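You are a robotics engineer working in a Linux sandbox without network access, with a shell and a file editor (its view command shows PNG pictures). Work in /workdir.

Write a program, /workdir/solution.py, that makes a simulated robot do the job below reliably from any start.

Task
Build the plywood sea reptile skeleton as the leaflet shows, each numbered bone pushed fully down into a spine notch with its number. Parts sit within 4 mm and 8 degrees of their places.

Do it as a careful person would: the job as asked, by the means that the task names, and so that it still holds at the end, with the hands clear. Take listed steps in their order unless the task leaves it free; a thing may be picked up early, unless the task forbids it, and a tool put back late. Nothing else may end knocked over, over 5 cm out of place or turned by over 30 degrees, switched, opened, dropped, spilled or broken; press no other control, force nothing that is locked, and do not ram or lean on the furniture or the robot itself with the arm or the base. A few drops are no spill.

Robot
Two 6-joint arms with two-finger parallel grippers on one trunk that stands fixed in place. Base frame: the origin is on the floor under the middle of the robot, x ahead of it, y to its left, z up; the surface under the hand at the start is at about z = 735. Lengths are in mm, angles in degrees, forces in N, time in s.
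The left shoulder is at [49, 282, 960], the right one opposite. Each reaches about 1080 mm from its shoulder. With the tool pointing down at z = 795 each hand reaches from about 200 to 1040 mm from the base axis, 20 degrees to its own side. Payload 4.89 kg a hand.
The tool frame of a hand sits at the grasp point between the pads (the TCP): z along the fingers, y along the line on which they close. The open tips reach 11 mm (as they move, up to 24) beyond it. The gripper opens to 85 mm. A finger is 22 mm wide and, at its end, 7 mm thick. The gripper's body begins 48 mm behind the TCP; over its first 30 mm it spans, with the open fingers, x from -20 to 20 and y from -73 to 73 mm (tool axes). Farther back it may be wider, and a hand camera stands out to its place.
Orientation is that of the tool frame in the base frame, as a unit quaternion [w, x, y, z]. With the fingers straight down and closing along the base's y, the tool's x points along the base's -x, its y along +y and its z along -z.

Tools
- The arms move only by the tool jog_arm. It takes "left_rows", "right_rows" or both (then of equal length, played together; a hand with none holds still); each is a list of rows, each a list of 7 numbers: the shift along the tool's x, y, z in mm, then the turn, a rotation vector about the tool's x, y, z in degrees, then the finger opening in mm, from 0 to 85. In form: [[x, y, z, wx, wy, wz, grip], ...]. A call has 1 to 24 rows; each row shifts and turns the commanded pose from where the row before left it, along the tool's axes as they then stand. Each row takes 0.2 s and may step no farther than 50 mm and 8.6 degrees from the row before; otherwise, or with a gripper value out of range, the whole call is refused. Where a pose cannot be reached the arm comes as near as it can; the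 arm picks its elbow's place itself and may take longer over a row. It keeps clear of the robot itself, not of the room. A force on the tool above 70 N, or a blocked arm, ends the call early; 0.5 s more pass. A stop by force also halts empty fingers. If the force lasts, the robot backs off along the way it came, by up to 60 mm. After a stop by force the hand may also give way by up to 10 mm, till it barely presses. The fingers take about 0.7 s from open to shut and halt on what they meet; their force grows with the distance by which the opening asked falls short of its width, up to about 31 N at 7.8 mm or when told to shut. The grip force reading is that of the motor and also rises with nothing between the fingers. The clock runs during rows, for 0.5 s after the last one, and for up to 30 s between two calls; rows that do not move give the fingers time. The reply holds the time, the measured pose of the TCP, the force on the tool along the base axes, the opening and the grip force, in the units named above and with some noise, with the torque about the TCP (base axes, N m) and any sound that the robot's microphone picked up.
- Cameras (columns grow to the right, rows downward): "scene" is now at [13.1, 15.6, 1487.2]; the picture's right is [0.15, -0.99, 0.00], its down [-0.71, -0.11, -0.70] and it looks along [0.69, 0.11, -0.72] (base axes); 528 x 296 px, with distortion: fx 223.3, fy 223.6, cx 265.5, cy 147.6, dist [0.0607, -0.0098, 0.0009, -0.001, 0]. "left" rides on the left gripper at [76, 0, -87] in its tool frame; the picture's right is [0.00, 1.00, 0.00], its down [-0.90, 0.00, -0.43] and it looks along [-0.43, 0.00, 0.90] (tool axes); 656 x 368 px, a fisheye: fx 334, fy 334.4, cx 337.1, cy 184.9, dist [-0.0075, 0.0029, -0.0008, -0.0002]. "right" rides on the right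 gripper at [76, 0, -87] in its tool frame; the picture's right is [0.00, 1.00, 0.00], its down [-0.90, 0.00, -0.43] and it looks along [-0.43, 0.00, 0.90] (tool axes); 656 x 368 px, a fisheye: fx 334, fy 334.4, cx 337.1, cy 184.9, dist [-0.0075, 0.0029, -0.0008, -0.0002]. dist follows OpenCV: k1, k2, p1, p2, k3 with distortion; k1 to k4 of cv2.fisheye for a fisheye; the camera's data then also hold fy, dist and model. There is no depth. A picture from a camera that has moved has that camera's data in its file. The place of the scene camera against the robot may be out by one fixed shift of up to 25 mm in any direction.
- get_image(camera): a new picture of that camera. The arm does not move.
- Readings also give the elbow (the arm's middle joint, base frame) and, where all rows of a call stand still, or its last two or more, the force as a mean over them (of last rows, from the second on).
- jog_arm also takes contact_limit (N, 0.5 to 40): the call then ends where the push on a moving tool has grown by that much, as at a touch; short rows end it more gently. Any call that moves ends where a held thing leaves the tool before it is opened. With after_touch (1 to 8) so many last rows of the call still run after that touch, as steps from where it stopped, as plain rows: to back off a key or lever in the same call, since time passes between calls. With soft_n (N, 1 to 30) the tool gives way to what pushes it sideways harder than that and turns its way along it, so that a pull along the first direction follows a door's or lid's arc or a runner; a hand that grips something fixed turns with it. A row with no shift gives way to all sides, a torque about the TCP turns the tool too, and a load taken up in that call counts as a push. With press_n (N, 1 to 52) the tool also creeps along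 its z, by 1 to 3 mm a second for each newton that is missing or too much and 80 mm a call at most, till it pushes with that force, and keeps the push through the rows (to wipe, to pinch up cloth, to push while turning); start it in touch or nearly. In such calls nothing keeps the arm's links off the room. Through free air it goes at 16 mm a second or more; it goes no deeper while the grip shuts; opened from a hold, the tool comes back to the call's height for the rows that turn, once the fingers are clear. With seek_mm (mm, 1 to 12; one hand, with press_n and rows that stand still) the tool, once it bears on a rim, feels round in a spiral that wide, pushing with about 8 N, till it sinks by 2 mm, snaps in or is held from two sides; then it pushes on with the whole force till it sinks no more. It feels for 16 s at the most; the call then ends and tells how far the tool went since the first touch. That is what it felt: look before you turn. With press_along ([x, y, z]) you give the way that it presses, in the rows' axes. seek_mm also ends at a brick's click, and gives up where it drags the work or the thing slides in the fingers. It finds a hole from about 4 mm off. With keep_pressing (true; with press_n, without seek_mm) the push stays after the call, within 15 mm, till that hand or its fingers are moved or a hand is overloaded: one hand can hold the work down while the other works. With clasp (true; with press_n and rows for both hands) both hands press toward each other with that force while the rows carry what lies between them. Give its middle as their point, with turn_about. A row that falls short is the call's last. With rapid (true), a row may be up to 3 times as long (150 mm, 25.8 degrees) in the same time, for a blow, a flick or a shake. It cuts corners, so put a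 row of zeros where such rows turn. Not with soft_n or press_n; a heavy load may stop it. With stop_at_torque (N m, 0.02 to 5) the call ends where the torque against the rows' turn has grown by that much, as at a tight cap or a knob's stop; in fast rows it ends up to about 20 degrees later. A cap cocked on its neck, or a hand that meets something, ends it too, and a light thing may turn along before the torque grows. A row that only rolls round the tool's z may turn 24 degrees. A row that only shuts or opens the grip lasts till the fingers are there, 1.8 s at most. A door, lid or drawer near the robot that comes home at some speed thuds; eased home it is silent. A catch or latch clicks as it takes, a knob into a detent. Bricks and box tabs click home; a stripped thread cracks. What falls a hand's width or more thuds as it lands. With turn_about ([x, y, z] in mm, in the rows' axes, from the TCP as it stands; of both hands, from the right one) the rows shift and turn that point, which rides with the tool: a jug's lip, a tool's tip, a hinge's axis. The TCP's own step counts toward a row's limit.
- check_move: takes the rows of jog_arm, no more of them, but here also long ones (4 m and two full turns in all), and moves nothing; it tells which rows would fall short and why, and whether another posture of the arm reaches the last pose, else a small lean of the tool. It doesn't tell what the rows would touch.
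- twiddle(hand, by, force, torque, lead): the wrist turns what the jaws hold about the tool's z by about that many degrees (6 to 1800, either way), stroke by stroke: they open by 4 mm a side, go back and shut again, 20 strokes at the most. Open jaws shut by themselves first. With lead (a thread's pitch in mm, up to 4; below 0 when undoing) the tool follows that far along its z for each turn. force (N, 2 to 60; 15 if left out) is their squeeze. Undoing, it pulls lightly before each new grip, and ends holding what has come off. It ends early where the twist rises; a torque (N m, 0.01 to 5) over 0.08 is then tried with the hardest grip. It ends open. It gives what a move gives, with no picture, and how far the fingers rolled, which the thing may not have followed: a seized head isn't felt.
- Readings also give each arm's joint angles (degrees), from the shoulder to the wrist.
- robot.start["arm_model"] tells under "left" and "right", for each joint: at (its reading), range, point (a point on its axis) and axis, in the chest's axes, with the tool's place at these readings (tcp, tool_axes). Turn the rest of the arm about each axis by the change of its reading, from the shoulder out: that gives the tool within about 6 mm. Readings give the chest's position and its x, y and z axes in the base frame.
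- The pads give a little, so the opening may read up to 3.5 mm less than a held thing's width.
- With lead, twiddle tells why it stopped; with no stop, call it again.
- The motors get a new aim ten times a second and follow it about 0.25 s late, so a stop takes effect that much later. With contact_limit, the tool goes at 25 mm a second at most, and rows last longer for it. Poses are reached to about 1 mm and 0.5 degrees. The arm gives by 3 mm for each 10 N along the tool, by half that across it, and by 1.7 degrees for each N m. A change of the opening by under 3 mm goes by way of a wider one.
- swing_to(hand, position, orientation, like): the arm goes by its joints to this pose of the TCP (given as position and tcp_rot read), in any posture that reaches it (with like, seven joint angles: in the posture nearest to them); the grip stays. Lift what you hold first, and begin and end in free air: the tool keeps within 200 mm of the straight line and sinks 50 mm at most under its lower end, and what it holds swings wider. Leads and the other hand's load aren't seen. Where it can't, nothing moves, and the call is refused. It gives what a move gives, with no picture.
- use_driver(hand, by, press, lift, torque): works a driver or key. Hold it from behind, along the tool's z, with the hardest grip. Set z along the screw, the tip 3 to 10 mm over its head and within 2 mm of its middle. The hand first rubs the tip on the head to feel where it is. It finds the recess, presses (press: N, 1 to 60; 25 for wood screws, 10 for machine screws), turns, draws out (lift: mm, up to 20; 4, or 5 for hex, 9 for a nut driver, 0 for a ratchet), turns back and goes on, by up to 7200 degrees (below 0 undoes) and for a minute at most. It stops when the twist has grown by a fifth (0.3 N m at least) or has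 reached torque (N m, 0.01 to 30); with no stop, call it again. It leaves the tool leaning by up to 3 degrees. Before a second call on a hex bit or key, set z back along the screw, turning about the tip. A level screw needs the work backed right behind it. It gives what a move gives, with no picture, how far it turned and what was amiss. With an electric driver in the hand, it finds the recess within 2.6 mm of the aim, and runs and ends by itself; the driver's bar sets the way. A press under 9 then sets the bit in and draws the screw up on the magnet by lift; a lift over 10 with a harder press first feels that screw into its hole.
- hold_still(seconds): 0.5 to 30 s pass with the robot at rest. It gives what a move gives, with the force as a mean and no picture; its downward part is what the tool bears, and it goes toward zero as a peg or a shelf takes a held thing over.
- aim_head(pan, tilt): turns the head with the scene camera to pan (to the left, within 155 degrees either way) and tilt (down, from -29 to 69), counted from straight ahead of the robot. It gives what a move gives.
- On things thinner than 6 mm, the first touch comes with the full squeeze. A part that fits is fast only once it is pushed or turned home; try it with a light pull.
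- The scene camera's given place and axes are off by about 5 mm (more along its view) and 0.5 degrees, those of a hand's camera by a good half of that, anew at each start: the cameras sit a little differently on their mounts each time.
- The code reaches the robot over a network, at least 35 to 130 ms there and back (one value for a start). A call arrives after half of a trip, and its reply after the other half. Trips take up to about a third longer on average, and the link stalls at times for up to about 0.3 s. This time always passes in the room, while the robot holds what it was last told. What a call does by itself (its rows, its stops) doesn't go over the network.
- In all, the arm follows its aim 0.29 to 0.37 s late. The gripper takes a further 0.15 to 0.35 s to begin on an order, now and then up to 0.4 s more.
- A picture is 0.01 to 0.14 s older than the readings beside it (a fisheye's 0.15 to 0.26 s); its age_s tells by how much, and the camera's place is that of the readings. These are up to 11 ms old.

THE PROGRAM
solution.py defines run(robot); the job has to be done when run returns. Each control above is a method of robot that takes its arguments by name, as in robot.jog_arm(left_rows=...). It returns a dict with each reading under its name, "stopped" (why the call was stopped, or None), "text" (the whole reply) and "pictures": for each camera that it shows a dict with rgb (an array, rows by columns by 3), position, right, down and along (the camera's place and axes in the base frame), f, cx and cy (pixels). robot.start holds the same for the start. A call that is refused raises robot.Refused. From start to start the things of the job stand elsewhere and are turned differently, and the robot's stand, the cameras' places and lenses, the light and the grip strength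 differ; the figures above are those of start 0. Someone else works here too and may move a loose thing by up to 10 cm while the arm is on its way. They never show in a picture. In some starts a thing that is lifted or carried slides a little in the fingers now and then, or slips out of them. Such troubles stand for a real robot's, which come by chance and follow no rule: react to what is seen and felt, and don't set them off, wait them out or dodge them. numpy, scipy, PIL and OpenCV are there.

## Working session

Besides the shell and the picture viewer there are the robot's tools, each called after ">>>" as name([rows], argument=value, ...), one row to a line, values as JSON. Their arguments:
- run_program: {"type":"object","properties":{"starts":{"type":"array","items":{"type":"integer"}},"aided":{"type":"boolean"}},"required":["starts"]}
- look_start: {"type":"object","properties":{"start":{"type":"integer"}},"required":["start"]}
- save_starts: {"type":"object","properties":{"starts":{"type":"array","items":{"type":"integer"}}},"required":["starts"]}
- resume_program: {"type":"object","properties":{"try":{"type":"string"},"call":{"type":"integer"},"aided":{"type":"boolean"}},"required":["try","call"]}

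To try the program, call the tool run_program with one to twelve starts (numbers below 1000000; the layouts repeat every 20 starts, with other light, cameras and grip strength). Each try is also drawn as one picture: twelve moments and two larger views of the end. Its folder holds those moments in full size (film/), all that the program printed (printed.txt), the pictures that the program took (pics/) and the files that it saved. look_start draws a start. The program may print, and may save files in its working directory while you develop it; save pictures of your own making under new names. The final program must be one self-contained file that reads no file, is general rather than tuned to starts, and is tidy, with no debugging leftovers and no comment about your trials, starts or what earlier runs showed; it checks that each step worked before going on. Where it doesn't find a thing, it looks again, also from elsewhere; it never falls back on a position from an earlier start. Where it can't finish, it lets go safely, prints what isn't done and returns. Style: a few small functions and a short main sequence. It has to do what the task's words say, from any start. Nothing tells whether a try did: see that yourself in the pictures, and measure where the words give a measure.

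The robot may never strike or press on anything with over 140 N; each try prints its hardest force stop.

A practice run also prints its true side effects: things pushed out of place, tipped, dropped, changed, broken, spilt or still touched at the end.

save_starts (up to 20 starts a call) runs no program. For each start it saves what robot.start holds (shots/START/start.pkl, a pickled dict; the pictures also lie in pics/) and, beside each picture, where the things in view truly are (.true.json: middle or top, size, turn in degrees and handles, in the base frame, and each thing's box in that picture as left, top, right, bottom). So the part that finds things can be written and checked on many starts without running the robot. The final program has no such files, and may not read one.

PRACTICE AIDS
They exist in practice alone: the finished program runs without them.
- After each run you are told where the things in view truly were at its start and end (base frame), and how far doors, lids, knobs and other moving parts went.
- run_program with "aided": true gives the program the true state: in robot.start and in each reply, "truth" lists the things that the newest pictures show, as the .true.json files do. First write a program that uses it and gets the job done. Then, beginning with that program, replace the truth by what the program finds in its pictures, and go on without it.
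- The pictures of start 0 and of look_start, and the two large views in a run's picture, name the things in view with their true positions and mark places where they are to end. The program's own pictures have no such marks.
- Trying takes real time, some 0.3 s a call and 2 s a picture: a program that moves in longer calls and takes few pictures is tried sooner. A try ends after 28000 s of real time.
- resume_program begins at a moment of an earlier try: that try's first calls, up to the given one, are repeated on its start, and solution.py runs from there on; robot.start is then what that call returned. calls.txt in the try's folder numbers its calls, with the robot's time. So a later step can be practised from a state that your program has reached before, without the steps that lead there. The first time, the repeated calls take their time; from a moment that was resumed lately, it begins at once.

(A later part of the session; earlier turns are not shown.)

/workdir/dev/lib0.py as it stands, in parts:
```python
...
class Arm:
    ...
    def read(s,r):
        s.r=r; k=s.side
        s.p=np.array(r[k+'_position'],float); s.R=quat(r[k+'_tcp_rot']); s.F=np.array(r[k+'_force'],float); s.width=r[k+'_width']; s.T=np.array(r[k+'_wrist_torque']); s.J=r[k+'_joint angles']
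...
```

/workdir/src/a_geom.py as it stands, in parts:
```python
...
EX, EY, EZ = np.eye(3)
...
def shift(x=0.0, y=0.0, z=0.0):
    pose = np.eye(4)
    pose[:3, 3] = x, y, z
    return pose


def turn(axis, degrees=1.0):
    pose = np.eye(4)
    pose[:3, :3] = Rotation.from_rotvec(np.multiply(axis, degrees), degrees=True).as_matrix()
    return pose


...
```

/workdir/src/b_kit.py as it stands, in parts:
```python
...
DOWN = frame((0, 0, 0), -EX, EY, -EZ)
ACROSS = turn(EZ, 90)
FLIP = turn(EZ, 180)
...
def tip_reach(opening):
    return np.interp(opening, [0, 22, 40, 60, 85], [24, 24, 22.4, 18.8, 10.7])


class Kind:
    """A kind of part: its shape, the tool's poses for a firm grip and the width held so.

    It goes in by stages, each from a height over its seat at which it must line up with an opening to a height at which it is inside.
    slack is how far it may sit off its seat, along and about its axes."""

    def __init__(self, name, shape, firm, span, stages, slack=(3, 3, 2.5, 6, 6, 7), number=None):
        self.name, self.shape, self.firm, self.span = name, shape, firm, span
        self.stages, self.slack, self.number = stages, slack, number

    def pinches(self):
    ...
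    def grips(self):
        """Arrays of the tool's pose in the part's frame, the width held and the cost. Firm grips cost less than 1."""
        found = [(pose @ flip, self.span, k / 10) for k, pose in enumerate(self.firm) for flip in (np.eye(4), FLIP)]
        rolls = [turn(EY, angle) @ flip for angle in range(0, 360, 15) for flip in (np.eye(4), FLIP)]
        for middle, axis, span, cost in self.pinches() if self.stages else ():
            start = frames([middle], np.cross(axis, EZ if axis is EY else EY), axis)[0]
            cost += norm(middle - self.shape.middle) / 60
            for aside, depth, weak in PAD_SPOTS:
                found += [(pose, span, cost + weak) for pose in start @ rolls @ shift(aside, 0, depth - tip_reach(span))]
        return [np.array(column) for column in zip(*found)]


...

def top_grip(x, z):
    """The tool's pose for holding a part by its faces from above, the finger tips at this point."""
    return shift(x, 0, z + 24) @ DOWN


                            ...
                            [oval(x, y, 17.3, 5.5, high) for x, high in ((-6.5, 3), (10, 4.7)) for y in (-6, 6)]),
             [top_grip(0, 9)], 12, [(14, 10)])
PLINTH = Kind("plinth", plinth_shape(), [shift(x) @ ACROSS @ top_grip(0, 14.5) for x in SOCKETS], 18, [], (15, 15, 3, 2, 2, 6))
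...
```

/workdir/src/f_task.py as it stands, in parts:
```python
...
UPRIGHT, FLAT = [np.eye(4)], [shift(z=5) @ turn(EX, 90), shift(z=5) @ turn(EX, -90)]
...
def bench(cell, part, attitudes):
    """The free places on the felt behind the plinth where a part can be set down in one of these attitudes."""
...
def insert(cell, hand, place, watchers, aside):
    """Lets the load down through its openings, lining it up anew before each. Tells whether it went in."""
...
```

```bash
cd /workdir; cat src/e_cell.py
```

```text
# ---------------------------------------------------------------- the work cell: moving about and keeping track of things

SURVEY = [  # for the left hand: the place on the tray, and the heading, tilt and distance of the look at it
    (-130, 340, 0, 15, 300), (70, 350, 0, 20, 320), (50, 380, -35, 35, 300), (-70, 340, 0, 45, 280), (60, 330, 45, 35, 300),
    (-130, 340, 60, 35, 280), (-130, 250, -90, 25, 280), (-100, 100, -45, 40, 280), (-100, 100, 0, 0, 280),
    (-330, 100, -90, 20, 300), (-360, 280, 0, -5, 300), (-330, 150, 50, 25, 300)]
RING = [(0, 5, 250), (-60, 25, 250), (-120, 25, 250), (-95, 50, 270), (-45, 55, 270), (0, 35, 250), (0, 60, 290), (45, 55, 270),
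        (95, 50, 270), (120, 25, 250), (60, 25, 250)]
FRONT = [(-75, 55, 290), (-40, 55, 290), (0, 50, 290), (0, 15, 290), (40, 55, 290), (75, 55, 290)]
SEEN = 0.4


class Cell:
    def __init__(self, robot):
        self.robot, self.hands = robot, (Hand(robot, "left"), Hand(robot, "right"))
        self.hands[0].other, self.hands[1].other = self.hands[::-1]
        self.tray = Body(TRAY, shift(800, 0, TABLE_LEVEL + 9))
        self.fixtures = [Body(TABLE, np.eye(4), self.tray), self.tray]
        self.fixtures += [Body(rails(kind), shift(x, y) @ ACROSS, self.tray) for kind, x, y in RACK]
        self.plinth, self.skull = (Part(kind, self.tray.pose @ shift(-250), lost=True) for kind in (PLINTH, SKULL))
        racked = [Part(kind, shift(x, y, -kind.shape.low[2]) @ ACROSS, self.tray) for kind, x, y in RACK]
        self.parts, self.spine = [self.plinth, *racked, self.skull], racked[2]

    def scene(self, *without):
        """The things whose place is known, but for these and all that sits on them."""
        things = self.fixtures + self.parts
        without += tuple(thing for thing in things if thing.lost)
        return [thing for thing in things if not any(thing.sits_on(other) for other in without)]

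    def stack(self, bearer):
        """A thing, and after it all that sits on it."""
        return [bearer] + [thing for thing in self.scene() if thing.sits_on(bearer) and thing is not bearer and thing.shape is not TABLE]

    def room(self, hand, poses, things, opening=None):
        """For each tool pose: the gap that the arm and its load keep from the things, negative if out of reach."""
        poses = np.reshape(poses, (-1, 4, 4))
        limbs, roll = hand.limbs(poses)
        least, within = np.full(len(poses), -FAR), roll < ROLL
        moving = [(gripper(opening) if opening else hand.shape, poses), *limbs]
        moving += [(hand.load.shape, poses @ hand.load.local)] if hand.load else []
        least[within] = np.min([gaps(shape, stack[within], things) for shape, stack in moving], axis=0)
        return least

    def route(self, hand, target):
        """The lowest way to a pose that keeps clear of everything, as waypoints. None if there is none."""
        things = self.scene(hand) + hand.other.bodies()
        at_start, at_end = self.room(hand, [hand.pose, target], things)
        heights = np.arange(max(hand.pose[2, 3], target[2, 3]), 1170, 25)
        routes = [[target]] + [[hand.raised(hand.pose, z), hand.raised(target, z), target] for z in heights]
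        for margin, route in product((13, 5), routes if at_end > 1 else ()):
            poses = hand.path(route, margin + 2)
            leaving, coming = (norm(poses[:, :3, 3] - end[:3, 3]) < 40 for end in (hand.pose, target))
            needed = np.minimum(np.where(leaving, min(at_start - 1, margin), margin), np.where(coming, at_end - 1, margin))
            if all((self.room(hand, poses[k::4], things) >= needed[k::4]).all() for k in range(min(4, len(poses)))):
                return route
        return None

    def reach(self, hand, target):
        route = self.route(hand, target)
        return bool(route) and hand.move(*route)

    def travel(self, hand, target, then=()):
        """Goes to a pose. The other arm makes way if it must, also for the poses that come then."""
        crowded = self.room(hand, [target, *then], hand.other.bodies()).min() < 20
        if crowded or not self.reach(hand, target):
            self.park(hand.other)
            if not self.reach(hand, target):
                raise Trouble(f"the {hand.side} hand finds no clear way")

    def park(self, hand):
        target = shift(400, hand.sign * 520, 1080) @ DOWN
        if norm(hand.pose[:3, 3] - target[:3, 3]) > 10 and not hand.load:
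            self.reach(hand, target)

    def aim(self, hand, point, sights, shun=()):
        """Brings a hand's camera to the first of these sights of a point that it can take up."""
        for sight in sights:
            pose = sight_pose(point, *sight)
            if self.room(hand, pose, self.scene() + hand.other.bodies() + list(shun), 85)[0] > 20 and self.reach(hand, pose):
                hand.set_opening(85)
                return True
        return False

    def look(self, *hands):
        reply = self.robot.hold_still(seconds=0.5)
        for hand in self.hands:
            hand.note(reply)
        return [hand.picture() for hand in hands]

    def look_round(self, point, sights, enough):
        """Pictures of a point from several sides, by the nearer hand and, if those are not enough, by the other."""
        views, left = [], list(sights)
        for hand in sorted(self.hands, key=lambda hand: norm(hand.shoulder - point)):
            if len(views) < enough:
                self.park(hand.other)
                for sight in list(left):
                    if self.aim(hand, point, [sight, (*sight[:2], sight[2] + 70)]):
                        views += self.look(hand)
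                        left.remove(sight)
        return views

    def look_over(self, hand):
        """Pictures of the hand's half of the table."""
        views = []
        self.park(hand.other)
        for x, y, yaw, tilt, distance in SURVEY:
            sights = [(hand.sign * yaw, tilt + more, distance + farther) for farther in (0, 90) for more in (0, 15, 30)]
            if self.aim(hand, carry(self.tray.pose, (x, hand.sign * y, 0)), sights):
                views += self.look(hand)
        return views

    def find_tray(self):
        """Finds the tray by its green felt and its holders, and the leaflet that stands behind it."""
        views = []
        for x, y in ((640, 230), (560, 330), (720, 180)):
            for hand in self.hands:
                self.travel(hand, sight_pose((x, hand.sign * y, TABLE_LEVEL), 0, 12, 470))
                views += self.look(hand)
            self.tray.pose = find_patch(views, FELT, lambda r, g, b: (g > 1.04 * r) & (b < 1.2 * g), self.tray.pose, (90, 90, 6))
            if fit(views, self.stack(self.tray), (8, 8, 3, 0.1, 0.1, 1)) > SEEN:
                guess = self.tray.pose @ shift(85, 0, -9)
                page = find_patch(views, PAGE_FOOT, lambda r, g, b: (b > 0.8 * r) & (r > 0.9 * g), guess, (20, 40, 4))
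                self.fixtures.append(Body(LEAFLET, page))
                return views
        raise Trouble("the tray of parts is not to be seen")

    def survey(self):
        """Finds everything that the job needs, and learns from the tray how each camera sits on its mount."""
        views = self.find_tray()
        for hand in self.hands:
            own = self.look_over(hand)
            if fit(own, self.stack(self.tray), (3, 3, 2, 0.1, 0.1, 0.4), self.scene(), mount_leeway=(3, 3, 4, 0.3, 0.3, 0.3)) < SURE:
                raise Trouble(f"the {hand.side} camera's pictures don't match the tray")
            views += own
        self.recognise(views, carry(self.tray.pose, (-155, 0, 0)), (385, 580), 30)

    def recognise(self, views, spot, reach, top):
        """Seeks the lost parts about a spot. Each gets the pose that matches the pictures best."""
        cloud = edge_cloud(views, self.scene(), spot - (*reach, 8), spot + (*reach, top))
        for part in sorted((part for part in self.parts if part.lost), key=lambda part: -part.shape.radius):
            scene, rated = self.scene(), []
            cloud = cloud[clearance(cloud[:, :3], scene) > 1.5]
            for pose in islice(likely_poses(part.shape, cloud, scene), 6) if len(cloud) > 15 else ():
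                trial = Body(part.shape, pose)
                rated.append((fit(views, [trial], (1.5, 1.5, 1.5, 3, 3, 3), scene), trial.pose))
            share, pose = max(rated, key=lambda pair: pair[0], default=(0, None))
            if share > SEEN:
                part.pose, part.lost = pose, share < SURE

    def search_near(self, part):
        spot = np.append(part.middle[:2], self.tray.pose[2, 3])
        views = self.look_round(spot + 10 * EZ, RING, 7)
        for other in self.parts:
            if not other.lost and not other.placed and norm(other.middle - spot) < 130:
                other.lost = not self.measure(other, views)
        over_model = self.spine.placed and norm((spot - self.spine.middle)[:2]) < 260
        self.recognise(views, spot, np.full(2, 110 + part.shape.radius), 200 if over_model else 100)

    def search_table(self, _):
        views = [view for hand in self.hands for view in self.look_over(hand)]
        self.recognise(views, carry(self.tray.pose, (-155, 0, 0)), (385, 580), 50)

    def locate(self, part):
        """Looks for a lost part where it is likeliest, then all over the table, then closely at the best guess."""
        for search in (self.search_near, self.search_table, self.search_near):
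            search(part)
            if not part.lost:
                return
        raise Trouble(f"the {part.kind.name} is nowhere to be seen")

    def measure(self, part, views, leeway=(1.5, 1.5, 2.5, 2, 2, 2)):
        """Measures a part anew, together with all that sits on it. Tells whether it was seen."""
        before = part.pose
        seen = fit(views, self.stack(part), leeway, self.scene()) > SEEN
        if not seen:
            part.pose = before
        return seen

    def inspect(self):
        """Looks the model over from several sides. What is off its seat, and bears nothing, counts as not placed."""
        views = self.look_round(carry(self.plinth.pose, (0, 0, 90)), FRONT, 5)
        for part in self.parts:
            if part.placed and not self.plinth.lost:
                part.lost = not self.measure(part, views)
                bears = len(self.stack(part)) > 1 or part.kind is STAND and self.spine.placed
                if part.lost and part is not self.plinth or not (part.lost or bears or part.seated()):
                    for other in [other for other in self.parts if other.sits_on(part)]:
                        other.placed, other.lost = False, part.lost
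                        other.attach(None)
```

```bash
cd /workdir; cat src/f_task.py
```

```text
# ---------------------------------------------------------------- planning a part's move

Hold = namedtuple("Hold", "hand grip span")
Place = namedtuple("Place", "bearer seat stages")
UPRIGHT, FLAT = [np.eye(4)], [shift(z=5) @ turn(EX, 90), shift(z=5) @ turn(EX, -90)]


def approach(tool):
    """The tool's poses on its way to a grip, the farthest first."""
    return np.array([tool @ shift(z=-d) for d in np.linspace(45 + lean(tool) / 2, 0, 6)])


def obstacles(cell, part):
    """What a hand at work on a part must keep off. Its finger tips may touch what things lie on."""
    return [Body(thing.shape, shift(z=-3) @ thing.pose) if thing.shape in (TRAY, TABLE, PLINTH.shape) else thing
            for thing in cell.scene(part)]


def can_grip(cell, part, hold):
    tool, things = part.pose @ hold.grip, obstacles(cell, part)
    return (gaps(gripper(hold.span + 1), tool, [part])[0] > -0.7 and gaps(gripper(hold.span + GAPE), approach(tool), [part]).min() > 1.5
            and all(cell.room(hold.hand, pose, things, hold.span + GAPE)[0] > 1.5 for pose in approach(tool)[::-1]))


def way_out(cell, part, hold):
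    """The shift that gets a part free when it is held so. None if there is none."""
    tool, back = part.pose @ hold.grip, unit((part.middle - cell.plinth.middle) * (1, 1, 0))
    ways = (EZ, part.pose[:3, 2], unit(0.3 * EZ - tool[:3, 2] * (1, 1, 0)), unit(0.3 * EZ + back), unit(EZ + back))
    for way in ways if can_grip(cell, part, hold) else ():
        steps = np.array([shift(*(d * way)) for d in range(0, 140, 4)])
        free = gaps(part.shape, steps @ part.pose, cell.scene(part))
        steps = steps[:(free > 15).argmax() + 1]
        if (free.max() > 15 and free[:len(steps)].min() > min(free[0], 0) - 1.2
                and cell.room(hold.hand, steps @ tool, obstacles(cell, part), hold.span).min() > 1):
            return steps[-1]
    return None


def holds(cell, part):
    """The hands and grips that may serve to pick a part up, each with its cost, the best first."""
    (grips, spans, costs), found = part.kind.grips, []
    tools = part.pose @ grips
    tips = np.stack([tools[:, :3, 3] + x * tools[:, :3, 0] + s * (spans[:, None] / 2 + 9) * tools[:, :3, 1]
                     + tip_reach(spans)[:, None] * tools[:, :3, 2] for x in (-11, 11) for s in (-1, 1)], 1)
    clear = (lean(tools) < 63) & (clearance(tips, obstacles(cell, part)).min(1) > 1)
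    chance = np.random.default_rng(part.tries).uniform(0, 0.3 * part.tries, len(grips))
    for hand in cell.hands:
        roll = hand.roll(tools)
        rank = costs + chance + roll / 200 + (lean(tools) / 50) ** 2 + (lean(grips) / 70) ** 2 + norm(part.middle - hand.shoulder) / 400
        found += [(rank[k], costs[k], Hold(hand, grips[k], spans[k])) for k in np.flatnonzero(clear & (roll < ROLL))]
    return [entry[1:] for entry in sorted(found, key=lambda entry: entry[0])]


def free_seats(cell, part):
    """The places in the model that are still free for a part."""
    bearer = cell.tray if part is cell.plinth else cell.plinth if part.kind in (STAND, SPINE) else cell.spine
    taken = [other.local[:3, 3] for other in cell.parts if other.placed and other.parent is bearer and other is not part]
    free = [seat for seat in seats(part.kind) if all(norm(seat[:3, 3] - there) > 10 for there in taken)]
    return Place(bearer, np.array(free), part.kind.stages)


def bench(cell, part, attitudes):
    """The free places on the felt behind the plinth where a part can be set down in one of these attitudes."""
    places = np.array([shift(-75, y, attitude[2, 3] - carry(attitude, part.shape.points)[:, 2].min()) @ turn(EZ, yaw) @ attitude
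                       @ shift(*-part.shape.middle * (1, 0, attitude[2, 2] < 1))
                       for y in range(-195, 196, 65) for yaw in range(0, 360, 45) for attitude in attitudes])
    others = [thing for thing in cell.scene(part) if thing.shape not in (TRAY, TABLE)]
    return Place(cell.tray, places[gaps(part.shape, cell.tray.pose @ places, others) >= FAR], [])


def handy_places(part, hold, places, most_lean, toward):
    """Of several places, those that the hand reaches when it holds the part so, the nearest to a point first."""
    poses = places.bearer.pose @ places.seat
    roll = np.maximum(hold.hand.roll(poses @ hold.grip), hold.hand.roll(shift(z=45) @ poses @ hold.grip))
    chance = np.random.default_rng(part.tries).uniform(0, 40 * (part.tries - 1), len(poses))
    order = np.argsort(roll + chance + norm(poses[:, :3, 3] - toward))
    fine = (roll < ROLL - 10) & (lean(poses @ hold.grip) < most_lean)
    return [places._replace(seat=seat) for seat in places.seat[order[fine[order]][:10]]]


def can_put(cell, part, hold, place):
    """Whether the hand has room to put a part in a place, to let it slide home and to leave."""
    pose, slide = place.bearer.pose @ place.seat, place.stages[-1][1] if place.stages else 0
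    tool, sliding = shift(z=slide) @ pose @ hold.grip, [Body(part.shape, shift(z=z) @ pose) for z in np.linspace(0, slide, 4)]
    return (gaps(gripper(hold.span + GAPE), approach(tool), sliding).min() > 1.5 and all(
        cell.room(hold.hand, at, obstacles(cell, part), hold.span + GAPE)[0] > (3.5 if place.stages else 2)
        for at in (*approach(tool)[::-1], shift(z=15) @ tool, shift(z=30) @ tool)))


def plan_move(cell, part, aside=False):
    """Plans a part's next move: to its seat if it can be held well for that, else onto the bench for a new grip."""
    home, upright, options = free_seats(cell, part), bench(cell, part, UPRIGHT), holds(cell, part)
    toward = cell.tray.pose[:3, 3] if aside else carry(home.bearer.pose, home.seat[0, :3, 3])
    choices = [(home, 1, 10), (upright, 9 if part is cell.skull else 1, 63), (home, 9, 63), (home, 9, 100), (bench(cell, part, FLAT), 9, 63)]
    exit_with = lru_cache(None)(lambda k: way_out(cell, part, options[k][1]))
    for places, most_cost, most_lean in choices:
        for k, (cost, hold) in enumerate(options if len(places.seat) and not (aside and places is home) else ()):
            for place in handy_places(part, hold, places, most_lean, toward) if cost < most_cost else ():
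                if exit_with(k) is not None and can_put(cell, part, hold, place):
                    return hold, exit_with(k), place
    raise Trouble(f"no hand can get at the {part.kind.name}")


# ---------------------------------------------------------------- moving a part

def grasp(cell, part, hold):
    """Looks at a part from close by, and closes the fingers on it."""
    hand = hold.hand
    hand.set_opening(hold.span + GAPE)
    cell.travel(hand, approach(part.pose @ hold.grip)[0], approach(part.pose @ hold.grip))
    if not cell.measure(part, cell.look(hand), (1, 1, 0.7, 1, 1, 1)):
        part.lost = True
        raise Trouble(f"the {part.kind.name} is not where it was")
    tool = part.pose @ hold.grip
    hand.move(tool @ shift(z=-30))
    hand.creep(tool, tool[:3, 2], (16, 7, 0))
    if norm(hand.pose[:3, 3] - tool[:3, 3]) < 6:
        hand.set_opening(0)
    hand.span = hold.span
    if hand.opening or abs(hand.width - hold.span) > 3:
        hand.let_go()
        part.lost = True
        raise Trouble(f"the {hand.side} hand got no grip on the {part.kind.name}")


def check_load(cell, hand, views):
    """Measures how the part sits in the fingers: it may have slid or turned there."""
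    for leeway in ((1.5, 0.7, 3, 1, 3, 1), (4, 1, 5, 4, 10, 4)):
        if fit(views, [hand.load], leeway, cell.scene(), about=hand.pose @ shift(z=18)) > SEEN:
            return
        hand.load.local = inv(hand.grip)
    raise Trouble(f"the {hand.load.kind.name} sits askew in the fingers")


def pick(cell, part, hold, lift):
    hand = hold.hand
    grasp(cell, part, hold)
    part.attach(hand)
    part.local = shift(y=-(part.local @ hold.grip)[1, 3]) @ part.local
    hand.load, hand.span, hand.grip, part.placed = part, hand.width, inv(part.local), False
    if not hand.move(lift @ hand.pose, stride=12):
        raise Trouble(f"the {part.kind.name} does not come free")
    check_load(cell, hand, cell.look(hand))


def carry_low(cell, hand, hover):
    """Takes the load low over the felt to the side of the model, so that it travels little above it."""
    part = hand.load
    low = shift(z=cell.tray.pose[2, 3] + 25 - carry(hover @ part.local, part.shape.points)[:, 2].min()) @ hover
    spots = [shift(*carry(turn(EZ, angle), (radius, 0, 0))) @ low for radius in (120, 160) for angle in range(0, 360, 30)]
    for spot in sorted(spots, key=lambda spot: norm(spot[:3, 3] - hand.pose[:3, 3]) + 2 * norm(spot[:3, 3] - low[:3, 3])):
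        x, y, _ = carry(inv(cell.tray.pose) @ spot @ part.local, part.shape.middle)
        if -200 < x < 0 and abs(y) < 230 and cell.room(hand, [spot, spot + (hover - low)], cell.scene(hand)).min() > 20:
            return cell.travel(hand, spot)


def tool_at(hand, place, height=0.0):
    """The tool's pose that holds the load so high over a place."""
    return place.bearer.pose @ shift(z=height) @ place.seat @ inv(hand.load.local)


def height_over(hand, place):
    return (inv(place.bearer.pose @ place.seat) @ hand.load.pose)[2, 3]


def take_bearings(cell, hand, place, watchers):
    """Measures the load and the part that it goes on, from both hands."""
    views = cell.look(*watchers)
    if place.stages and not cell.measure(place.bearer, views, (1.5, 1, 1.5, 0.7, 1, 0.5)):
        raise Trouble(f"the {place.bearer.kind.name} is not where it was")
    check_load(cell, hand, views)


def insert(cell, hand, place, watchers, aside):
    """Lets the load down through its openings, lining it up anew before each. Tells whether it went in."""
    for gate, inside in place.stages:
        goal, down = shift(*aside * place.bearer.pose[:3, 1]) @ tool_at(hand, place), -place.bearer.pose[:3, 2]
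        hand.creep(goal, down, [gate + 3])
        hand.line_up(goal, down, gate + 2)
        for _ in range(2):
            if hand.creep(goal, down, np.linspace(height_over(hand, place), inside, 4)[1:]):
                break
        take_bearings(cell, hand, place, watchers)
        if height_over(hand, place) > gate - 2:
            return False
    if hand.load.kind.number:
        hand.line_up(tool_at(hand, place), down, inside)
    return True


def put(cell, hand, place):
    """Carries the load to a place and lets it go there, while the other hand's camera watches from the side."""
    part, top = hand.load, place.stages[0][0] if place.stages else 0
    if top:
        carry_low(cell, hand, tool_at(hand, place, top + 12))
    sights = [(hand.sign * yaw, tilt, distance) for yaw in (20, 40, 0, 60, 85) for tilt in (58, 45) for distance in (280, 330)]
    shun = [body for height in (0, top + 12, top + 70) for body in hand.bodies(tool_at(hand, place, height))]
    shun += hand.bodies(approach(tool_at(hand, place))[0])
    point = carry(place.bearer.pose @ place.seat, part.shape.middle * (0, 0, not top))
    watchers = [hand, hand.other] if cell.aim(hand.other, point, sights, shun) else [hand]
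    cell.travel(hand, tool_at(hand, place, top + 12))
    for aside in (0, 0, 0.4, -0.4, 0, 0.8, -0.8, 0.4, -0.4, 1.2, -1.2, 0)[:12 if part is cell.skull else 4]:
        take_bearings(cell, hand, place, watchers)
        if not top:
            hand.creep(tool_at(hand, place), -EZ, (5, 3, 1.5, 0, -1.5))
        if not top or insert(cell, hand, place, watchers, aside):
            break
        hand.move(shift(z=top + 5 - height_over(hand, place)) @ hand.pose, stride=6)
    else:
        raise Trouble(f"the {part.kind.name} does not go in")
    hand.let_go()
    part.attach(place.bearer)
    part.local, part.placed = place.seat, bool(top) or part is cell.plinth
    views = cell.look(*watchers)
    if top:
        cell.measure(place.bearer, views, (1, 1, 1, 0.7, 0.7, 0.5))
    if not part.placed:
        part.lost = not cell.measure(part, views)
    elif not (cell.measure(part, views) and part.seated() and (not top or place.bearer.seated())):
        cell.inspect()
    elif part.parent is cell.spine:
        part.local = frame(place.seat[:3, 3], *part.local[:3, :3].T)


def move_part(cell, part, aside=False):
    part.tries += 1
    hold, lift, place = plan_move(cell, part, aside)
    pick(cell, part, hold, lift)
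    put(cell, hold.hand, place)


def set_down(cell, hand):
    """Gets rid of a load: on the bench if that can be done, else by opening the fingers."""
    part = hand.load
    with suppress(Trouble):
        hold = Hold(hand, inv(part.local), hand.span)
        for attitudes in (FLAT, UPRIGHT):
            for place in handy_places(part, hold, bench(cell, part, attitudes), 63, part.middle):
                if can_put(cell, part, hold, place):
                    return put(cell, hand, place)
    if hand.load:
        part.attach(None)
        part.lost = True
        hand.let_go()


def straighten(cell):
    """Rocks the spine lengthwise by one of its bones, till both stands are in its slots and upright."""
    cell.spine.tries += 1
    bones = sorted(cell.stack(cell.spine)[1:], key=lambda bone: abs(bone.local[0, 3]))
    bone, hold = next(((bone, hold) for bone in bones for cost, hold in holds(cell, bone) if cost < 1 and can_grip(cell, bone, hold)),
                      (None, None))
    if bone:
        grasp(cell, bone, hold)
        along = cell.plinth.pose[:3, 0]
        middle = shift(*-cell.spine.local[0, 3] * along) @ hold.hand.pose
        hold.hand.move(*[shift(*x * along) @ middle for x in (5, -5, 0)], stride=2.5)
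        hold.hand.let_go()
    cell.inspect()


# ---------------------------------------------------------------- the job

MOST_TRIES = 9
MOST_SECONDS = 3600
BUILDING_SITE = Shape([box((-330, -120), (-240, 280), (-9, 60))], gap=30)


def next_part(cell):
    """The first part in the leaflet's order that can go in now. One that gives much trouble waits for the others."""
    for stage in (cell.parts[:1], cell.parts[1:3], cell.parts[3:4], cell.parts[4:]):
        missing = [part for part in stage if not part.placed]
        if missing:
            return min((part for part in missing if part.tries < MOST_TRIES), key=lambda part: part.tries // 5, default=None)
    return None


def take_step(cell):
    """Does the next thing that is due. Returns False when nothing is left that can be done."""
    lost = [part for part in cell.parts if part.lost and part.searches < 2]
    part, skull = next_part(cell), cell.skull
    if lost:
        lost[0].searches += 1
        cell.locate(lost[0])
        lost[0].searches = 0
    elif cell.spine.placed and not cell.spine.seated() and cell.spine.tries < MOST_TRIES:
        straighten(cell)
    elif part is None:
        cell.inspect()
        return next_part(cell) is not None or cell.spine.placed and not cell.spine.seated() and cell.spine.tries < MOST_TRIES
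    elif part.lost:
        part.tries, part.searches = part.tries + 5, 1
    elif part is not skull and not (skull.placed or skull.lost) and skull.tries < 3 and gaps(BUILDING_SITE, cell.tray.pose, [skull])[0] < 5:
        move_part(cell, skull, aside=True)
    else:
        move_part(cell, part)
    return True


def recover(cell):
    """Frees the hands and lifts them clear. The model is looked over if a hand was near it."""
    near = any(norm((hand.pose[:3, 3] - cell.plinth.middle)[:2]) < 220 and not hand.opening for hand in cell.hands)
    for hand in cell.hands:
        if hand.load:
            set_down(cell, hand)
        if not hand.opening:
            cell.reach(hand, hand.raised(hand.pose, hand.pose[2, 3] + 70))
            hand.set_opening(85)
    if near and cell.plinth.placed:
        cell.inspect()


def build(cell):
    while cell.hands[0].time < MOST_SECONDS:
        try:
            if not take_step(cell):
                return
        except Trouble as trouble:
            print("Trouble:", trouble)
            recover(cell)


def run(robot):
    cell = Cell(robot)
    try:
        cell.survey()
        build(cell)
    except (Trouble, robot.Refused) as trouble:
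        print("Trouble:", trouble)
    for hand in cell.hands:
        if hand.load:
            set_down(cell, hand)
        cell.park(hand)
    missing = [part.kind.name for part in cell.parts if not (part.placed and (part.kind in (PLINTH, STAND) or part.seated()))]
    print("Not in place: " + ", ".join(missing) if missing else "The skeleton is built.")
```

```bash
cd /workdir; cat build.sh py dev/trace.py dev/rec.py dev/fake.py dev/vis.py dev/lg.sh; ls runs; df -h /workdir; free -m; nproc
```

```text
#!/bin/bash
cd /workdir; if [ "$1" = final ]; then cat src/*.py > solution.py; elif [ -n "$1" ]; then cat src/[a-d]*.py dev/$1.py dev/rec.py > solution.py; else cat src/*.py dev/trace.py dev/rec.py > solution.py; fi
python3 -c "import time;t=time.time();exec(open('solution.py').read());print('ok',round(time.time()-t,1))"
#!/bin/bash
ulimit -d 3200000; exec timeout ${T:-500} python3 -u "$@"


# ======================= dev only: tracing
def _name(b):
    if hasattr(b, 'kind'): return b.kind.name
    return 'tray' if b.shape is TRAY else next((k.name + '?' for k in (NECK, FLIPPERS, RIB3, RIB4, RIB5, RIB6, TAIL, STAND, SPINE, SKULL, PLINTH) if k.shape is b.shape), 'thing')
_fit = fit
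def fit(views, group, leeway, *a, **k):
    before = group[0].pose; t = _time.process_time()
    share = _fit(views, group, leeway, *a, **k); b = group[0]
    more = ''
    if getattr(b, 'parent', None) is not None and isinstance(b.parent, Hand): more = f'slid {p6(b.parent.grip @ b.local)}' if b.parent.grip is not None else ''
    elif getattr(b, 'placed', False): more = f'offseat {min((p6(inv(s) @ b.local) for s in seats(b.kind)), key=norm)}'
    if 'mount_leeway' in k: more = f'mount {p6(inv(CAMERA) @ views[0].mount[0])}'
    log(f'   fit {_name(b)} v{len(views)} {share:.2f} d{p6(inv(before) @ b.pose)} {more} ({_time.process_time() - t:.1f}s)')
    return share
def _wrap(owner, name, before=None, after=None):
    f = owner[name] if isinstance(owner, dict) else getattr(owner, name)
    def g(*a, **k):
        t = _time.process_time()
        if before: log(before(*a, **k))
        try: r = f(*a, **k)
        except Trouble as e:
            if not hasattr(e, 'told'): e.told = True; log('TROUBLE in', name, ':', e)
            raise
        if after: log(after(r, *a, **k), f'({_time.process_time() - t:.1f}s)')
        return r
    if isinstance(owner, dict): owner[name] = g
    else: setattr(owner, name, g)
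_G = globals()
_wrap(_G, 'plan_move', lambda cell, part, *a: f'PLAN {part.kind.name} #{cell.parts.index(part)} try {part.tries} at {p6(part.pose)}',
      lambda p, cell, part, *a: f'  plan {p.hand.side} grip {p6(p.grip)} span {p.span:.1f} lean {lean(part.pose @ p.grip):.0f} out {p.way_out[:3, 3]} to {_name(p.bearer)} {p6(p.seat)}')
_wrap(_G, 'pick', None, lambda r, cell, part, plan: f'  picked width {plan.hand.width}')
_wrap(_G, 'put', lambda cell, hand, bearer, seat: f'  put on {_name(bearer)} at {p6(bearer.pose)}', lambda r, *a: '  put done')
_wrap(_G, 'lower', None, lambda r, cell, hand, bearer, seat, w: f'  lower {r} off {p6(inv(bearer.pose @ seat) @ hand.load.pose)} watchers {len(w)}')
_wrap(_G, 'set_down', lambda cell, hand: f'SET DOWN {hand.load.kind.name}')
_wrap(_G, 'edge_cloud', None, lambda r, v, s, lo, hi: f'  cloud {len(r)} from {len(v)} views about {(lo + hi) / 2}')
_wrap(Cell, 'locate', lambda cell, part: f'LOCATE {part.kind.name} near {part.middle}', lambda r, cell, part: f'  located {p6(part.pose)}')
_wrap(Cell, 'inspect', lambda cell: 'INSPECT', lambda r, cell: f'  inspected; placed {sum(p.placed for p in cell.parts)}')
_wrap(Cell, 'survey', None, lambda r, cell: f'surveyed tray {p6(cell.tray.pose)} leaflet {p6(inv(cell.tray.pose) @ cell.fixtures[-1].pose)} plinth {cell.parts[0].lost} {p6(cell.parts[0].pose)} skull {cell.parts[-1].lost} {p6(cell.parts[-1].pose)}')
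_wrap(Cell, 'travel')
_wrap(Hand, 'creep', None, lambda r, h, goal, way, ds: f'    creep {r} to {ds[-1]:.1f}: off {(h.pose - goal)[:3, 3]} F {_REC.last.get(h.side + "_force")}')
_take_step = take_step
def take_step(cell):
    _pk.dump(dict(call=_REC.n, tray=cell.tray.pose, leaflet=cell.fixtures[-1].pose, mounts=[h.mount[0] for h in cell.hands],
                  parts=[(p.pose, cell.parts.index(p.parent) if p.parent in cell.parts else 'tray' if p.parent is cell.tray else None, p.lost, p.placed, p.tries) for p in cell.parts]),
             open('states.pkl', 'ab'))
    return _take_step(cell)


# ======================= dev only
import pickle as _pk, time as _time
np.set_printoptions(suppress=True, precision=2, linewidth=200)
_LOG = [None]
def log(*a):
    if _LOG[0] is None: _LOG[0] = open('log.txt', 'w')
    print(f'[{_REC.n:3d} {_REC.t:5.0f}]', *a, file=_LOG[0], flush=True)
def p6(M): return np.r_[M[:3, 3], rotvec(M)]
class _Rec:
    n = 0; t = 0; truth = None; last = {}
    def bind(s, robot):
        s.robot, s.start, s.Refused, s.f = robot, robot.start, robot.Refused, open('replies.pkl', 'wb')
        s.keep('start', {}, robot.start); return s
    def keep(s, name, kw, r):
        s.last = r if 'left_force' in r else s.last; s.t = r.get('time', s.t); s.truth = r.get('truth', s.truth)
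        q = dict(r); q['pictures'] = {k: dict(P, rgb=cv2.imencode('.jpg', np.asarray(P['rgb']), [1, 97, cv2.IMWRITE_JPEG_SAMPLING_FACTOR, cv2.IMWRITE_JPEG_SAMPLING_FACTOR_444])[1]) for k, P in (r.get('pictures') or {}).items()}
        _pk.dump((name, kw, q), s.f); s.f.flush()
    def __getattr__(s, name):
        def call(*a, **kw):
            r = getattr(s.robot, name)(*a, **kw); s.n += 1; s.keep(name, kw, r)
            if r.get('stopped') and 'as much as was asked' not in r['stopped']: log('STOP', r['stopped'][:150])
            return r
        return call
_REC = _Rec()
_run = run
def run(robot):
    try: _run(_REC.bind(robot))
    except Exception:
        import traceback; log(traceback.format_exc()); print(traceback.format_exc()[-600:])
import sys; sys.path.insert(0,'/workdir/dev')
import vis; from vis import *
G=vis.__dict__
def layout(n):
    T={}
    for f in glob.glob(f'/workdir/shots/{n}/pics/*.true.json'):
        for t in json.load(open(f))['things']: T[(t['name'],tuple(t['centre']))]=t
    T=list(T.values()); st=sorted([t for t in T if 'stand' in t['name']],key=lambda t:t['centre'][1]); sp=[t for t in T if 'spine' in t['name']][0]
    d=np.subtract(st[-1]['centre'],sp['centre']); yaw=np.degrees(np.arctan2(-d[0],d[1]))
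    tray=shift(*sp['centre'][:2],744)@turn(EZ,yaw)@shift(0,-7)
    pl=[t for t in T if 'plinth' in t['name']][0]; P=shift(*pl['centre'][:2],pl['centre'][2]-12.3)@turn(EZ,pl['yaw'])
    sk=[t for t in T if 'skull' in t['name']]
    return tray,P,sk
class FakeRobot:
    class Refused(Exception): pass
    def __init__(s,n):
        s.start=pickle.load(open(f'/workdir/shots/{n}/start.pkl','rb')); s.t=0; s.pics=0; s.calls=0; s.state={}
        for side in ('left','right'):
            w,*a=s.start[side+'_tcp_rot']; s.state[side]=[frame(s.start[side+'_position'],*Rotation.from_quat([*a,w]).as_matrix().T),85]
    def reply(s):
        r={'stopped':None,'time':s.t}; s.calls+=1
        for side,(M,w) in s.state.items():
            q=Rotation.from_matrix(M[:3,:3]).as_quat(); r[side+'_position']=M[:3,3].copy(); r[side+'_tcp_rot']=[q[3],*q[:3]]; r[side+'_width']=w; r[side+'_force']=[0,0,0]
        return r
    def hold_still(s,seconds): s.t+=seconds; return s.reply()
    def jog_arm(s,left_rows=None,right_rows=None,**kw):
        side,rows=('left',left_rows) if left_rows else ('right',right_rows); st=s.state[side]; assert len(rows)<=24
        for r in rows:
            assert norm(np.array(r[:3]))<=50 and norm(np.array(r[3:6]))<=8.6 and 0<=r[6]<=85,r
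            st[0]=st[0]@twist(np.array(r[:6])); st[1]=r[6] or s.span; s.t+=max(0.2,norm(np.array(r[:3]))/25*('contact_limit' in kw))
        s.t+=0.6; return s.reply()
def setup(n,seed=0,side=0.25):
    rb=FakeRobot(n); tray,P,sk=layout(n); rng=np.random.default_rng(n+100*seed)
    def picture(h): rb.pics+=1; return None
    Hand.picture=picture; G['fit']=lambda *a,**k:0.7
    it=iter([tray,tray@shift(70+rng.uniform(0,20),rng.uniform(-60,60),-9)@turn(EZ,rng.uniform(-5,5))]); G['find_patch']=lambda *a:next(it)
    G['edge_cloud']=lambda *a:None
    def recognise(c,*a):
        if c.plinth.lost: c.plinth.pose=P; c.plinth.lost=False
        part=c.skull
        if not part.tries:
            while 1:
                x,y=rng.uniform(-480,200),rng.uniform(-500,-80); on=-284<x<34 and y>-439
                part.pose=tray@shift(x,y,0 if on else -9)@turn(EZ,rng.uniform(0,360))@(np.eye(4) if rng.random()>side else shift(z=6)@turn(EX,90*rng.choice([-1,1])))
                if gaps(part.shape,part.pose,[t for t in c.scene() if t.shape not in (TRAY,TABLE)])[0]>15 and gaps(part.shape,part.pose,[c.tray])[0]>-1 and 300<part.pose[0,3]<950: break
            rb.log.append(f'[skull {p6(inv(tray)@part.pose).round()}]')
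        for p in c.parts: p.lost=False
    Cell.recognise=recognise
    pm=G.setdefault('_pm',G['plan_move'])
    def plan(cell,part,*a,**k):
        t=time.time(); h,lift,p=pm(cell,part,*a,**k); rb.span=h.span
        rb.log.append(f"{part.kind.name[:5]}:{h.hand.side[0]}{'*' if p.bearer is cell.tray and part.kind is not PLINTH else ''}"+(f"{lean(part.pose@h.grip):.0f}/{lean(p.seat@h.grip):.0f}w{h.span:.0f}" if lean(part.pose@h.grip)+lean(p.seat@h.grip)>8 else '')+(f"({time.time()-t:.0f}s)" if time.time()-t>4 else '')); return h,lift,p
    tb=G.setdefault('_tb',G['take_bearings'])
    def tb2(cell,hand,place,w):
        if len(w)<2 and place.stages and rb.log[-1][-1]!='!': rb.log[-1]+='!'
        return tb(cell,hand,place,w)
    G['take_bearings']=tb2
    G['plan_move']=plan; rb.log=[]
    return rb
if __name__=='__main__':
    for n in map(int,sys.argv[1:]):
        t=time.time(); rb=setup(n); run(rb); print(n,' '.join(rb.log),'sim',round(rb.t),'pics',rb.pics,'calls',rb.calls,'cpu',round(time.time()-t))
import sys,pickle,time,glob,json,os; sys.path.insert(0,'/workdir/dev')
from cam import save,bright,grid,load
for f_ in sorted(glob.glob('/workdir/src/*.py')): exec(compile(open(f_).read(),f_,'exec'))
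np.set_printoptions(suppress=True,precision=2,linewidth=190)
def p6(M): return np.r_[M[:3, 3], rotvec(M)]
def rundir(run): return sorted(glob.glob(f'/workdir/runs/{run}'))[-1]
def replies(run,hi=1e9):
    f=open(rundir(run)+'/replies.pkl','rb'); out=[]
    while True:
        if len(out)>hi: return out
        try: out.append(pickle.load(f))
        except Exception: return out
def unpack(r): return dict(r,pictures={k:dict(P,rgb=cv2.imdecode(P['rgb'],1)) for k,P in r['pictures'].items()})
class Fake:
    def __init__(s,start): s.start=s.last=start
    def get_image(s,camera): return s.r
def allviews(run,lo=0,hi=1e9):
    """{call number: view}, cell"""
    Rp=replies(run,hi); rb=Fake(Rp[0][2]); cell=Cell(rb); L,R=cell.hands; out={}
    for i,(n,kw,r) in enumerate(Rp):
        if i>hi: break
        if 'left_position' in r and i>lo-4: L.note(r); R.note(r)
        if n=='get_image' and kw['camera']!='scene' and i>=lo:
            rb.r=unpack(r); h=L if kw['camera']=='left' else R; v=h.picture(); v.side=h.side; v.truth=r.get('truth'); out[i]=v
    return out,cell
def nearest(v,e,reach):
    at,n=v.across(e); c,o=v.peaks(at,n,4); w=c*np.exp(-.5*(o/reach)**2); return o[np.arange(len(o)),w.argmax(1)],w.max(1),n
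def overlay(v,bodies,scene=(),k=2,flip=True,crop=True,g=0.6,pad=15):
    im=cv2.resize(bright(v.rgb,g),None,fx=k,fy=k,interpolation=cv2.INTER_CUBIC); A=[]
    for b in bodies:
        e=v.visible_edges(b,list(scene)+list(bodies))
        if len(e)==0: continue
        o,w,n=nearest(v,e,1.0); at=(v.project(e[:,0])+0.5)*k-0.5; A.append(at)
        for p,ww in zip(at,w): cv2.circle(im,tuple(int(x) for x in np.round(p)),0 if k<3 else 1,(0,255,0) if ww>0.3 else (255,0,0),-1)
    if crop and A:
        A=np.vstack(A); l=np.maximum(A.min(0)-pad*k,0).astype(int); h=(A.max(0)+pad*k).astype(int); im=im[l[1]:h[1],l[0]:h[0]]
    return im[::-1,::-1] if flip else im
def sheet(ims,out='/workdir/v/a.png',W=1600):
    rows=[];cur=[];w=0
    for im in ims:
        im=im[:,:W]
        if w+im.shape[1]>W and cur: rows.append(cur);cur=[];w=0
        cur.append(im);w+=im.shape[1]
    rows.append(cur); out_=[]
    for r in rows:
        H=max(i.shape[0] for i in r); x=np.hstack([np.pad(i,((0,H-i.shape[0]),(0,0),(0,0))) for i in r]); out_.append(np.pad(x,((0,0),(0,W-x.shape[1]),(0,0))))
    save(out,np.vstack(out_))
def rect(v,o,a,b,ar,br,res):
    u=np.arange(ar[0],ar[1],res); w=np.arange(br[0],br[1],res)
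    X=np.asarray(o,float)+u[None,:,None]*np.asarray(a,float)+w[:,None,None]*np.asarray(b,float)
    m=v.project(X).astype(np.float32)
    return cv2.remap(v.rgb,m[...,0],m[...,1],cv2.INTER_CUBIC)
def hit(v,uv,z):
    from cam import rays
    P=dict(v.data); M=v.pose; P.update(position=M[:3,3],right=M[:3,0],down=M[:3,1],along=M[:3,2]); d=rays(P,uv)
    return M[:3,3]+d*((z-M[2,3])/d[...,2])[...,None]
def raw(v,k=1,g=0.7): return cv2.resize(bright(v.rgb,g),None,fx=k,fy=k,interpolation=cv2.INTER_CUBIC if k>1 else cv2.INTER_AREA)[::-1,::-1]
def old_setup(run):
    V,cell=allviews(run,0,63); ks=sorted(V); it=iter(ks)
    cell.travel=lambda *a:None; cell.park=lambda *a:None; cell.aim=lambda *a:True; cell.look=lambda *h:[V[next(it)]]
    return V,cell
def old_state(run):
    V,cell=allviews(run,0,63); ks,T,Lf,ms=pickle.load(open(f'/workdir/dev/{run}.pkl','rb'))
    cell.tray.pose=T; cell.fixtures.append(cell.tray)
    for kind, x, y in RACK:
        cell.fixtures.append(Body(rails(kind), shift(x, y) @ ACROSS, cell.tray))
        cell.parts.append(Part(kind, shift(x, y, -kind.shape.low[2]) @ ACROSS, cell.tray))
    cell.fixtures.append(Body(LEAFLET,Lf))
    for h,m in zip(cell.hands,ms): h.mount[0]=m
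    return [V[k] for k in ks],cell

def states(run):
    f=open(rundir(run)+'/states.pkl','rb'); out=[]
    while True:
        try: out.append(pickle.load(f))
        except Exception: return out
def restore(cell,S):
    cell.tray.pose=S['tray']; cell.fixtures=cell.fixtures[:2+len(RACK)]+[Body(LEAFLET,S['leaflet'])]
    for h,m in zip(cell.hands,S['mounts']): h.mount[0]=m
    for p,P in zip(cell.parts,S['parts']): p.parent=None; p.local=P[0]
    for p,(pose,par,lost,placed,tries) in zip(cell.parts,S['parts']):
        p.attach(cell.tray if par=='tray' else None if par is None else cell.parts[par]); p.lost,p.placed,p.tries=lost,placed,tries
def at_call(run,call,lo,hi):
    V,cell=allviews(run,lo,hi); restore(cell,[S for S in states(run) if S['call']<=call][-1]); return V,cell
def zoom(v,pt,r=60,k=3,g=0.65):
    u=np.round(v.project(np.asarray(pt,float))).astype(int); im=np.pad(bright(v.rgb,g),((r,r),(r,r),(0,0))); u=np.clip(u,0,np.array(v.rgb.shape[1::-1]))
    return cv2.resize(im[u[1]:u[1]+2*r,u[0]:u[0]+2*r],None,fx=k,fy=k,interpolation=cv2.INTER_CUBIC)[::-1,::-1]
#!/bin/bash
# lg.sh run from to
sed -n "$2,$3p" /workdir/runs/$1/log.txt | sed -E 's/ +/ /g; s/\[ /[/g; s/ \]/]/g; s/ \([0-9.]+s\)//' | cut -c1-${W:-160}
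002_start1
003_start16
004_start16
005_start16
006_start0
006_start3
006_start5
006_start9
007_start0
007_start22
007_start27
007_start31
007_start34
007_start38
007_start5
008_start3
009_start27
009_start3
009_start38
009_start9
010_start3
010_start9
011_start27
011_start3
011_start38
011_start9
012_start27
012_start3
012_start34
013_start1
014_start27
014_start3
014_start34
014_start9
Filesystem      Size  Used Avail Use% Mounted on
/dev/vda        252G  3.4G   78G   5% /
               total        used        free      shared  buff/cache   available
Mem:            3984         344        3578          13         296        3640
Swap:              0           0           0
2
```

```bash
cd /workdir; python3 - <<'E'
import re
p='src/b_kit.py'; s=open(p).read()
s=s.replace('''    """A kind of part: its shape, the tool's poses for a firm grip and the width held so.
''','''    """A kind of part: its shape, the tool's poses for a firm grip, the width held so, and spare grips as (pose, width).
''')
s=s.replace('''slack=(3, 3, 2.5, 6, 6, 7), number=None):
        self.name, self.shape, self.firm, self.span = name, shape, firm, span''','''slack=(3, 3, 2.5, 6, 6, 7), number=None, spare=()):
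        self.name, self.shape, self.firm, self.span, self.spare = name, shape, firm, span, spare''')
s=s.replace('''        rolls = [turn(EY, angle)''','''        found += [(pose @ flip, span, 1) for pose, span in self.spare for flip in (np.eye(4), FLIP)]
        rolls = [turn(EY, angle)''')
s=s.replace('''def top_grip(x, z):
    """The tool's pose for holding a part by its faces from above, the finger tips at this point."""
    return shift(x, 0, z + 24) @ DOWN''','''def top_grip(x, z, span=0):
    """The tool's pose for holding a part by its faces from above, the finger tips at this point."""
    return shift(x, 0, z + tip_reach(span)) @ DOWN''')
s=s.replace('''[top_grip(0, 9)], 12, [(14, 10)])''','''[top_grip(0, 9)], 12, [(14, 10)],
             spare=[(shift(10.5, 0, 9) @ turn(EX, tilt) @ ACROSS @ top_grip(0, 0, 64), 64) for tilt in (-57, 57)])''')
open(p,'w').write(s)
p='src/f_task.py'; s=open(p).read()
s=s.replace('''    choices = [(home, 1, 10), (upright, 9 if part is cell.skull else 1, 63), (home, 9, 63), (home, 9, 100), (bench(cell, part, FLAT), 9, 63)]
''','''    choices = [(home, 1, 10), (upright, 9 if part is cell.skull else 1, 63), (home, 9, 63), (home, 9, 100), (bench(cell, part, FLAT), 9, 63)]
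    if part.tries % 4 == 0:
        choices.insert(3, choices.pop(1))
''')
open(p,'w').write(s)
E
sed -i 's/t=time.time(); rb=setup(n); run(rb)/t=time.time(); rb=setup(n,int(os.environ.get("SEED",0)),float(os.environ.get("SIDE",0.25))); run(rb)/' dev/fake.py
SIDE=1 T=550 ./py dev/fake.py 6 11 17 2>&1 | tail -20
```

```text
The skeleton is built.
6 [skull [-339. -143.   -3.  -25. -114.  114.]] skull:r*33/57w64 plint:l stand:l stand:l spine:r rib 5:r rib 5:r rib 6:r rib 3:r rib 3:l rib 4:r rib 4:r flipp:l flipp:l tail :r tail :l neck :r neck :l neck :l skull:l sim 696 pics 188 calls 564 cpu 29
The skeleton is built.
11 [skull [-132. -157.    6.   18. -118. -118.]] skull:r*33/57w64 plint:l stand:l stand:l spine:r rib 5:r rib 5:r rib 6:r rib 3:r rib 3:l rib 4:r rib 4:r flipp:l flipp:l tail :r tail :l neck :r neck :l neck :l skull:l sim 691 pics 190 calls 564 cpu 25
The skeleton is built.
17 [skull [  21. -494.   -3.   69.   70.   70.]] plint:l stand:l stand:l spine:r rib 5:r rib 5:r rib 6:r rib 3:r rib 3:l rib 4:r rib 4:r flipp:l flipp:l tail :r tail :l neck :r neck :l neck :l skull:r*15/15w17 skull:l*33/57w64 skull:l sim 726 pics 196 calls 588 cpu 28
```

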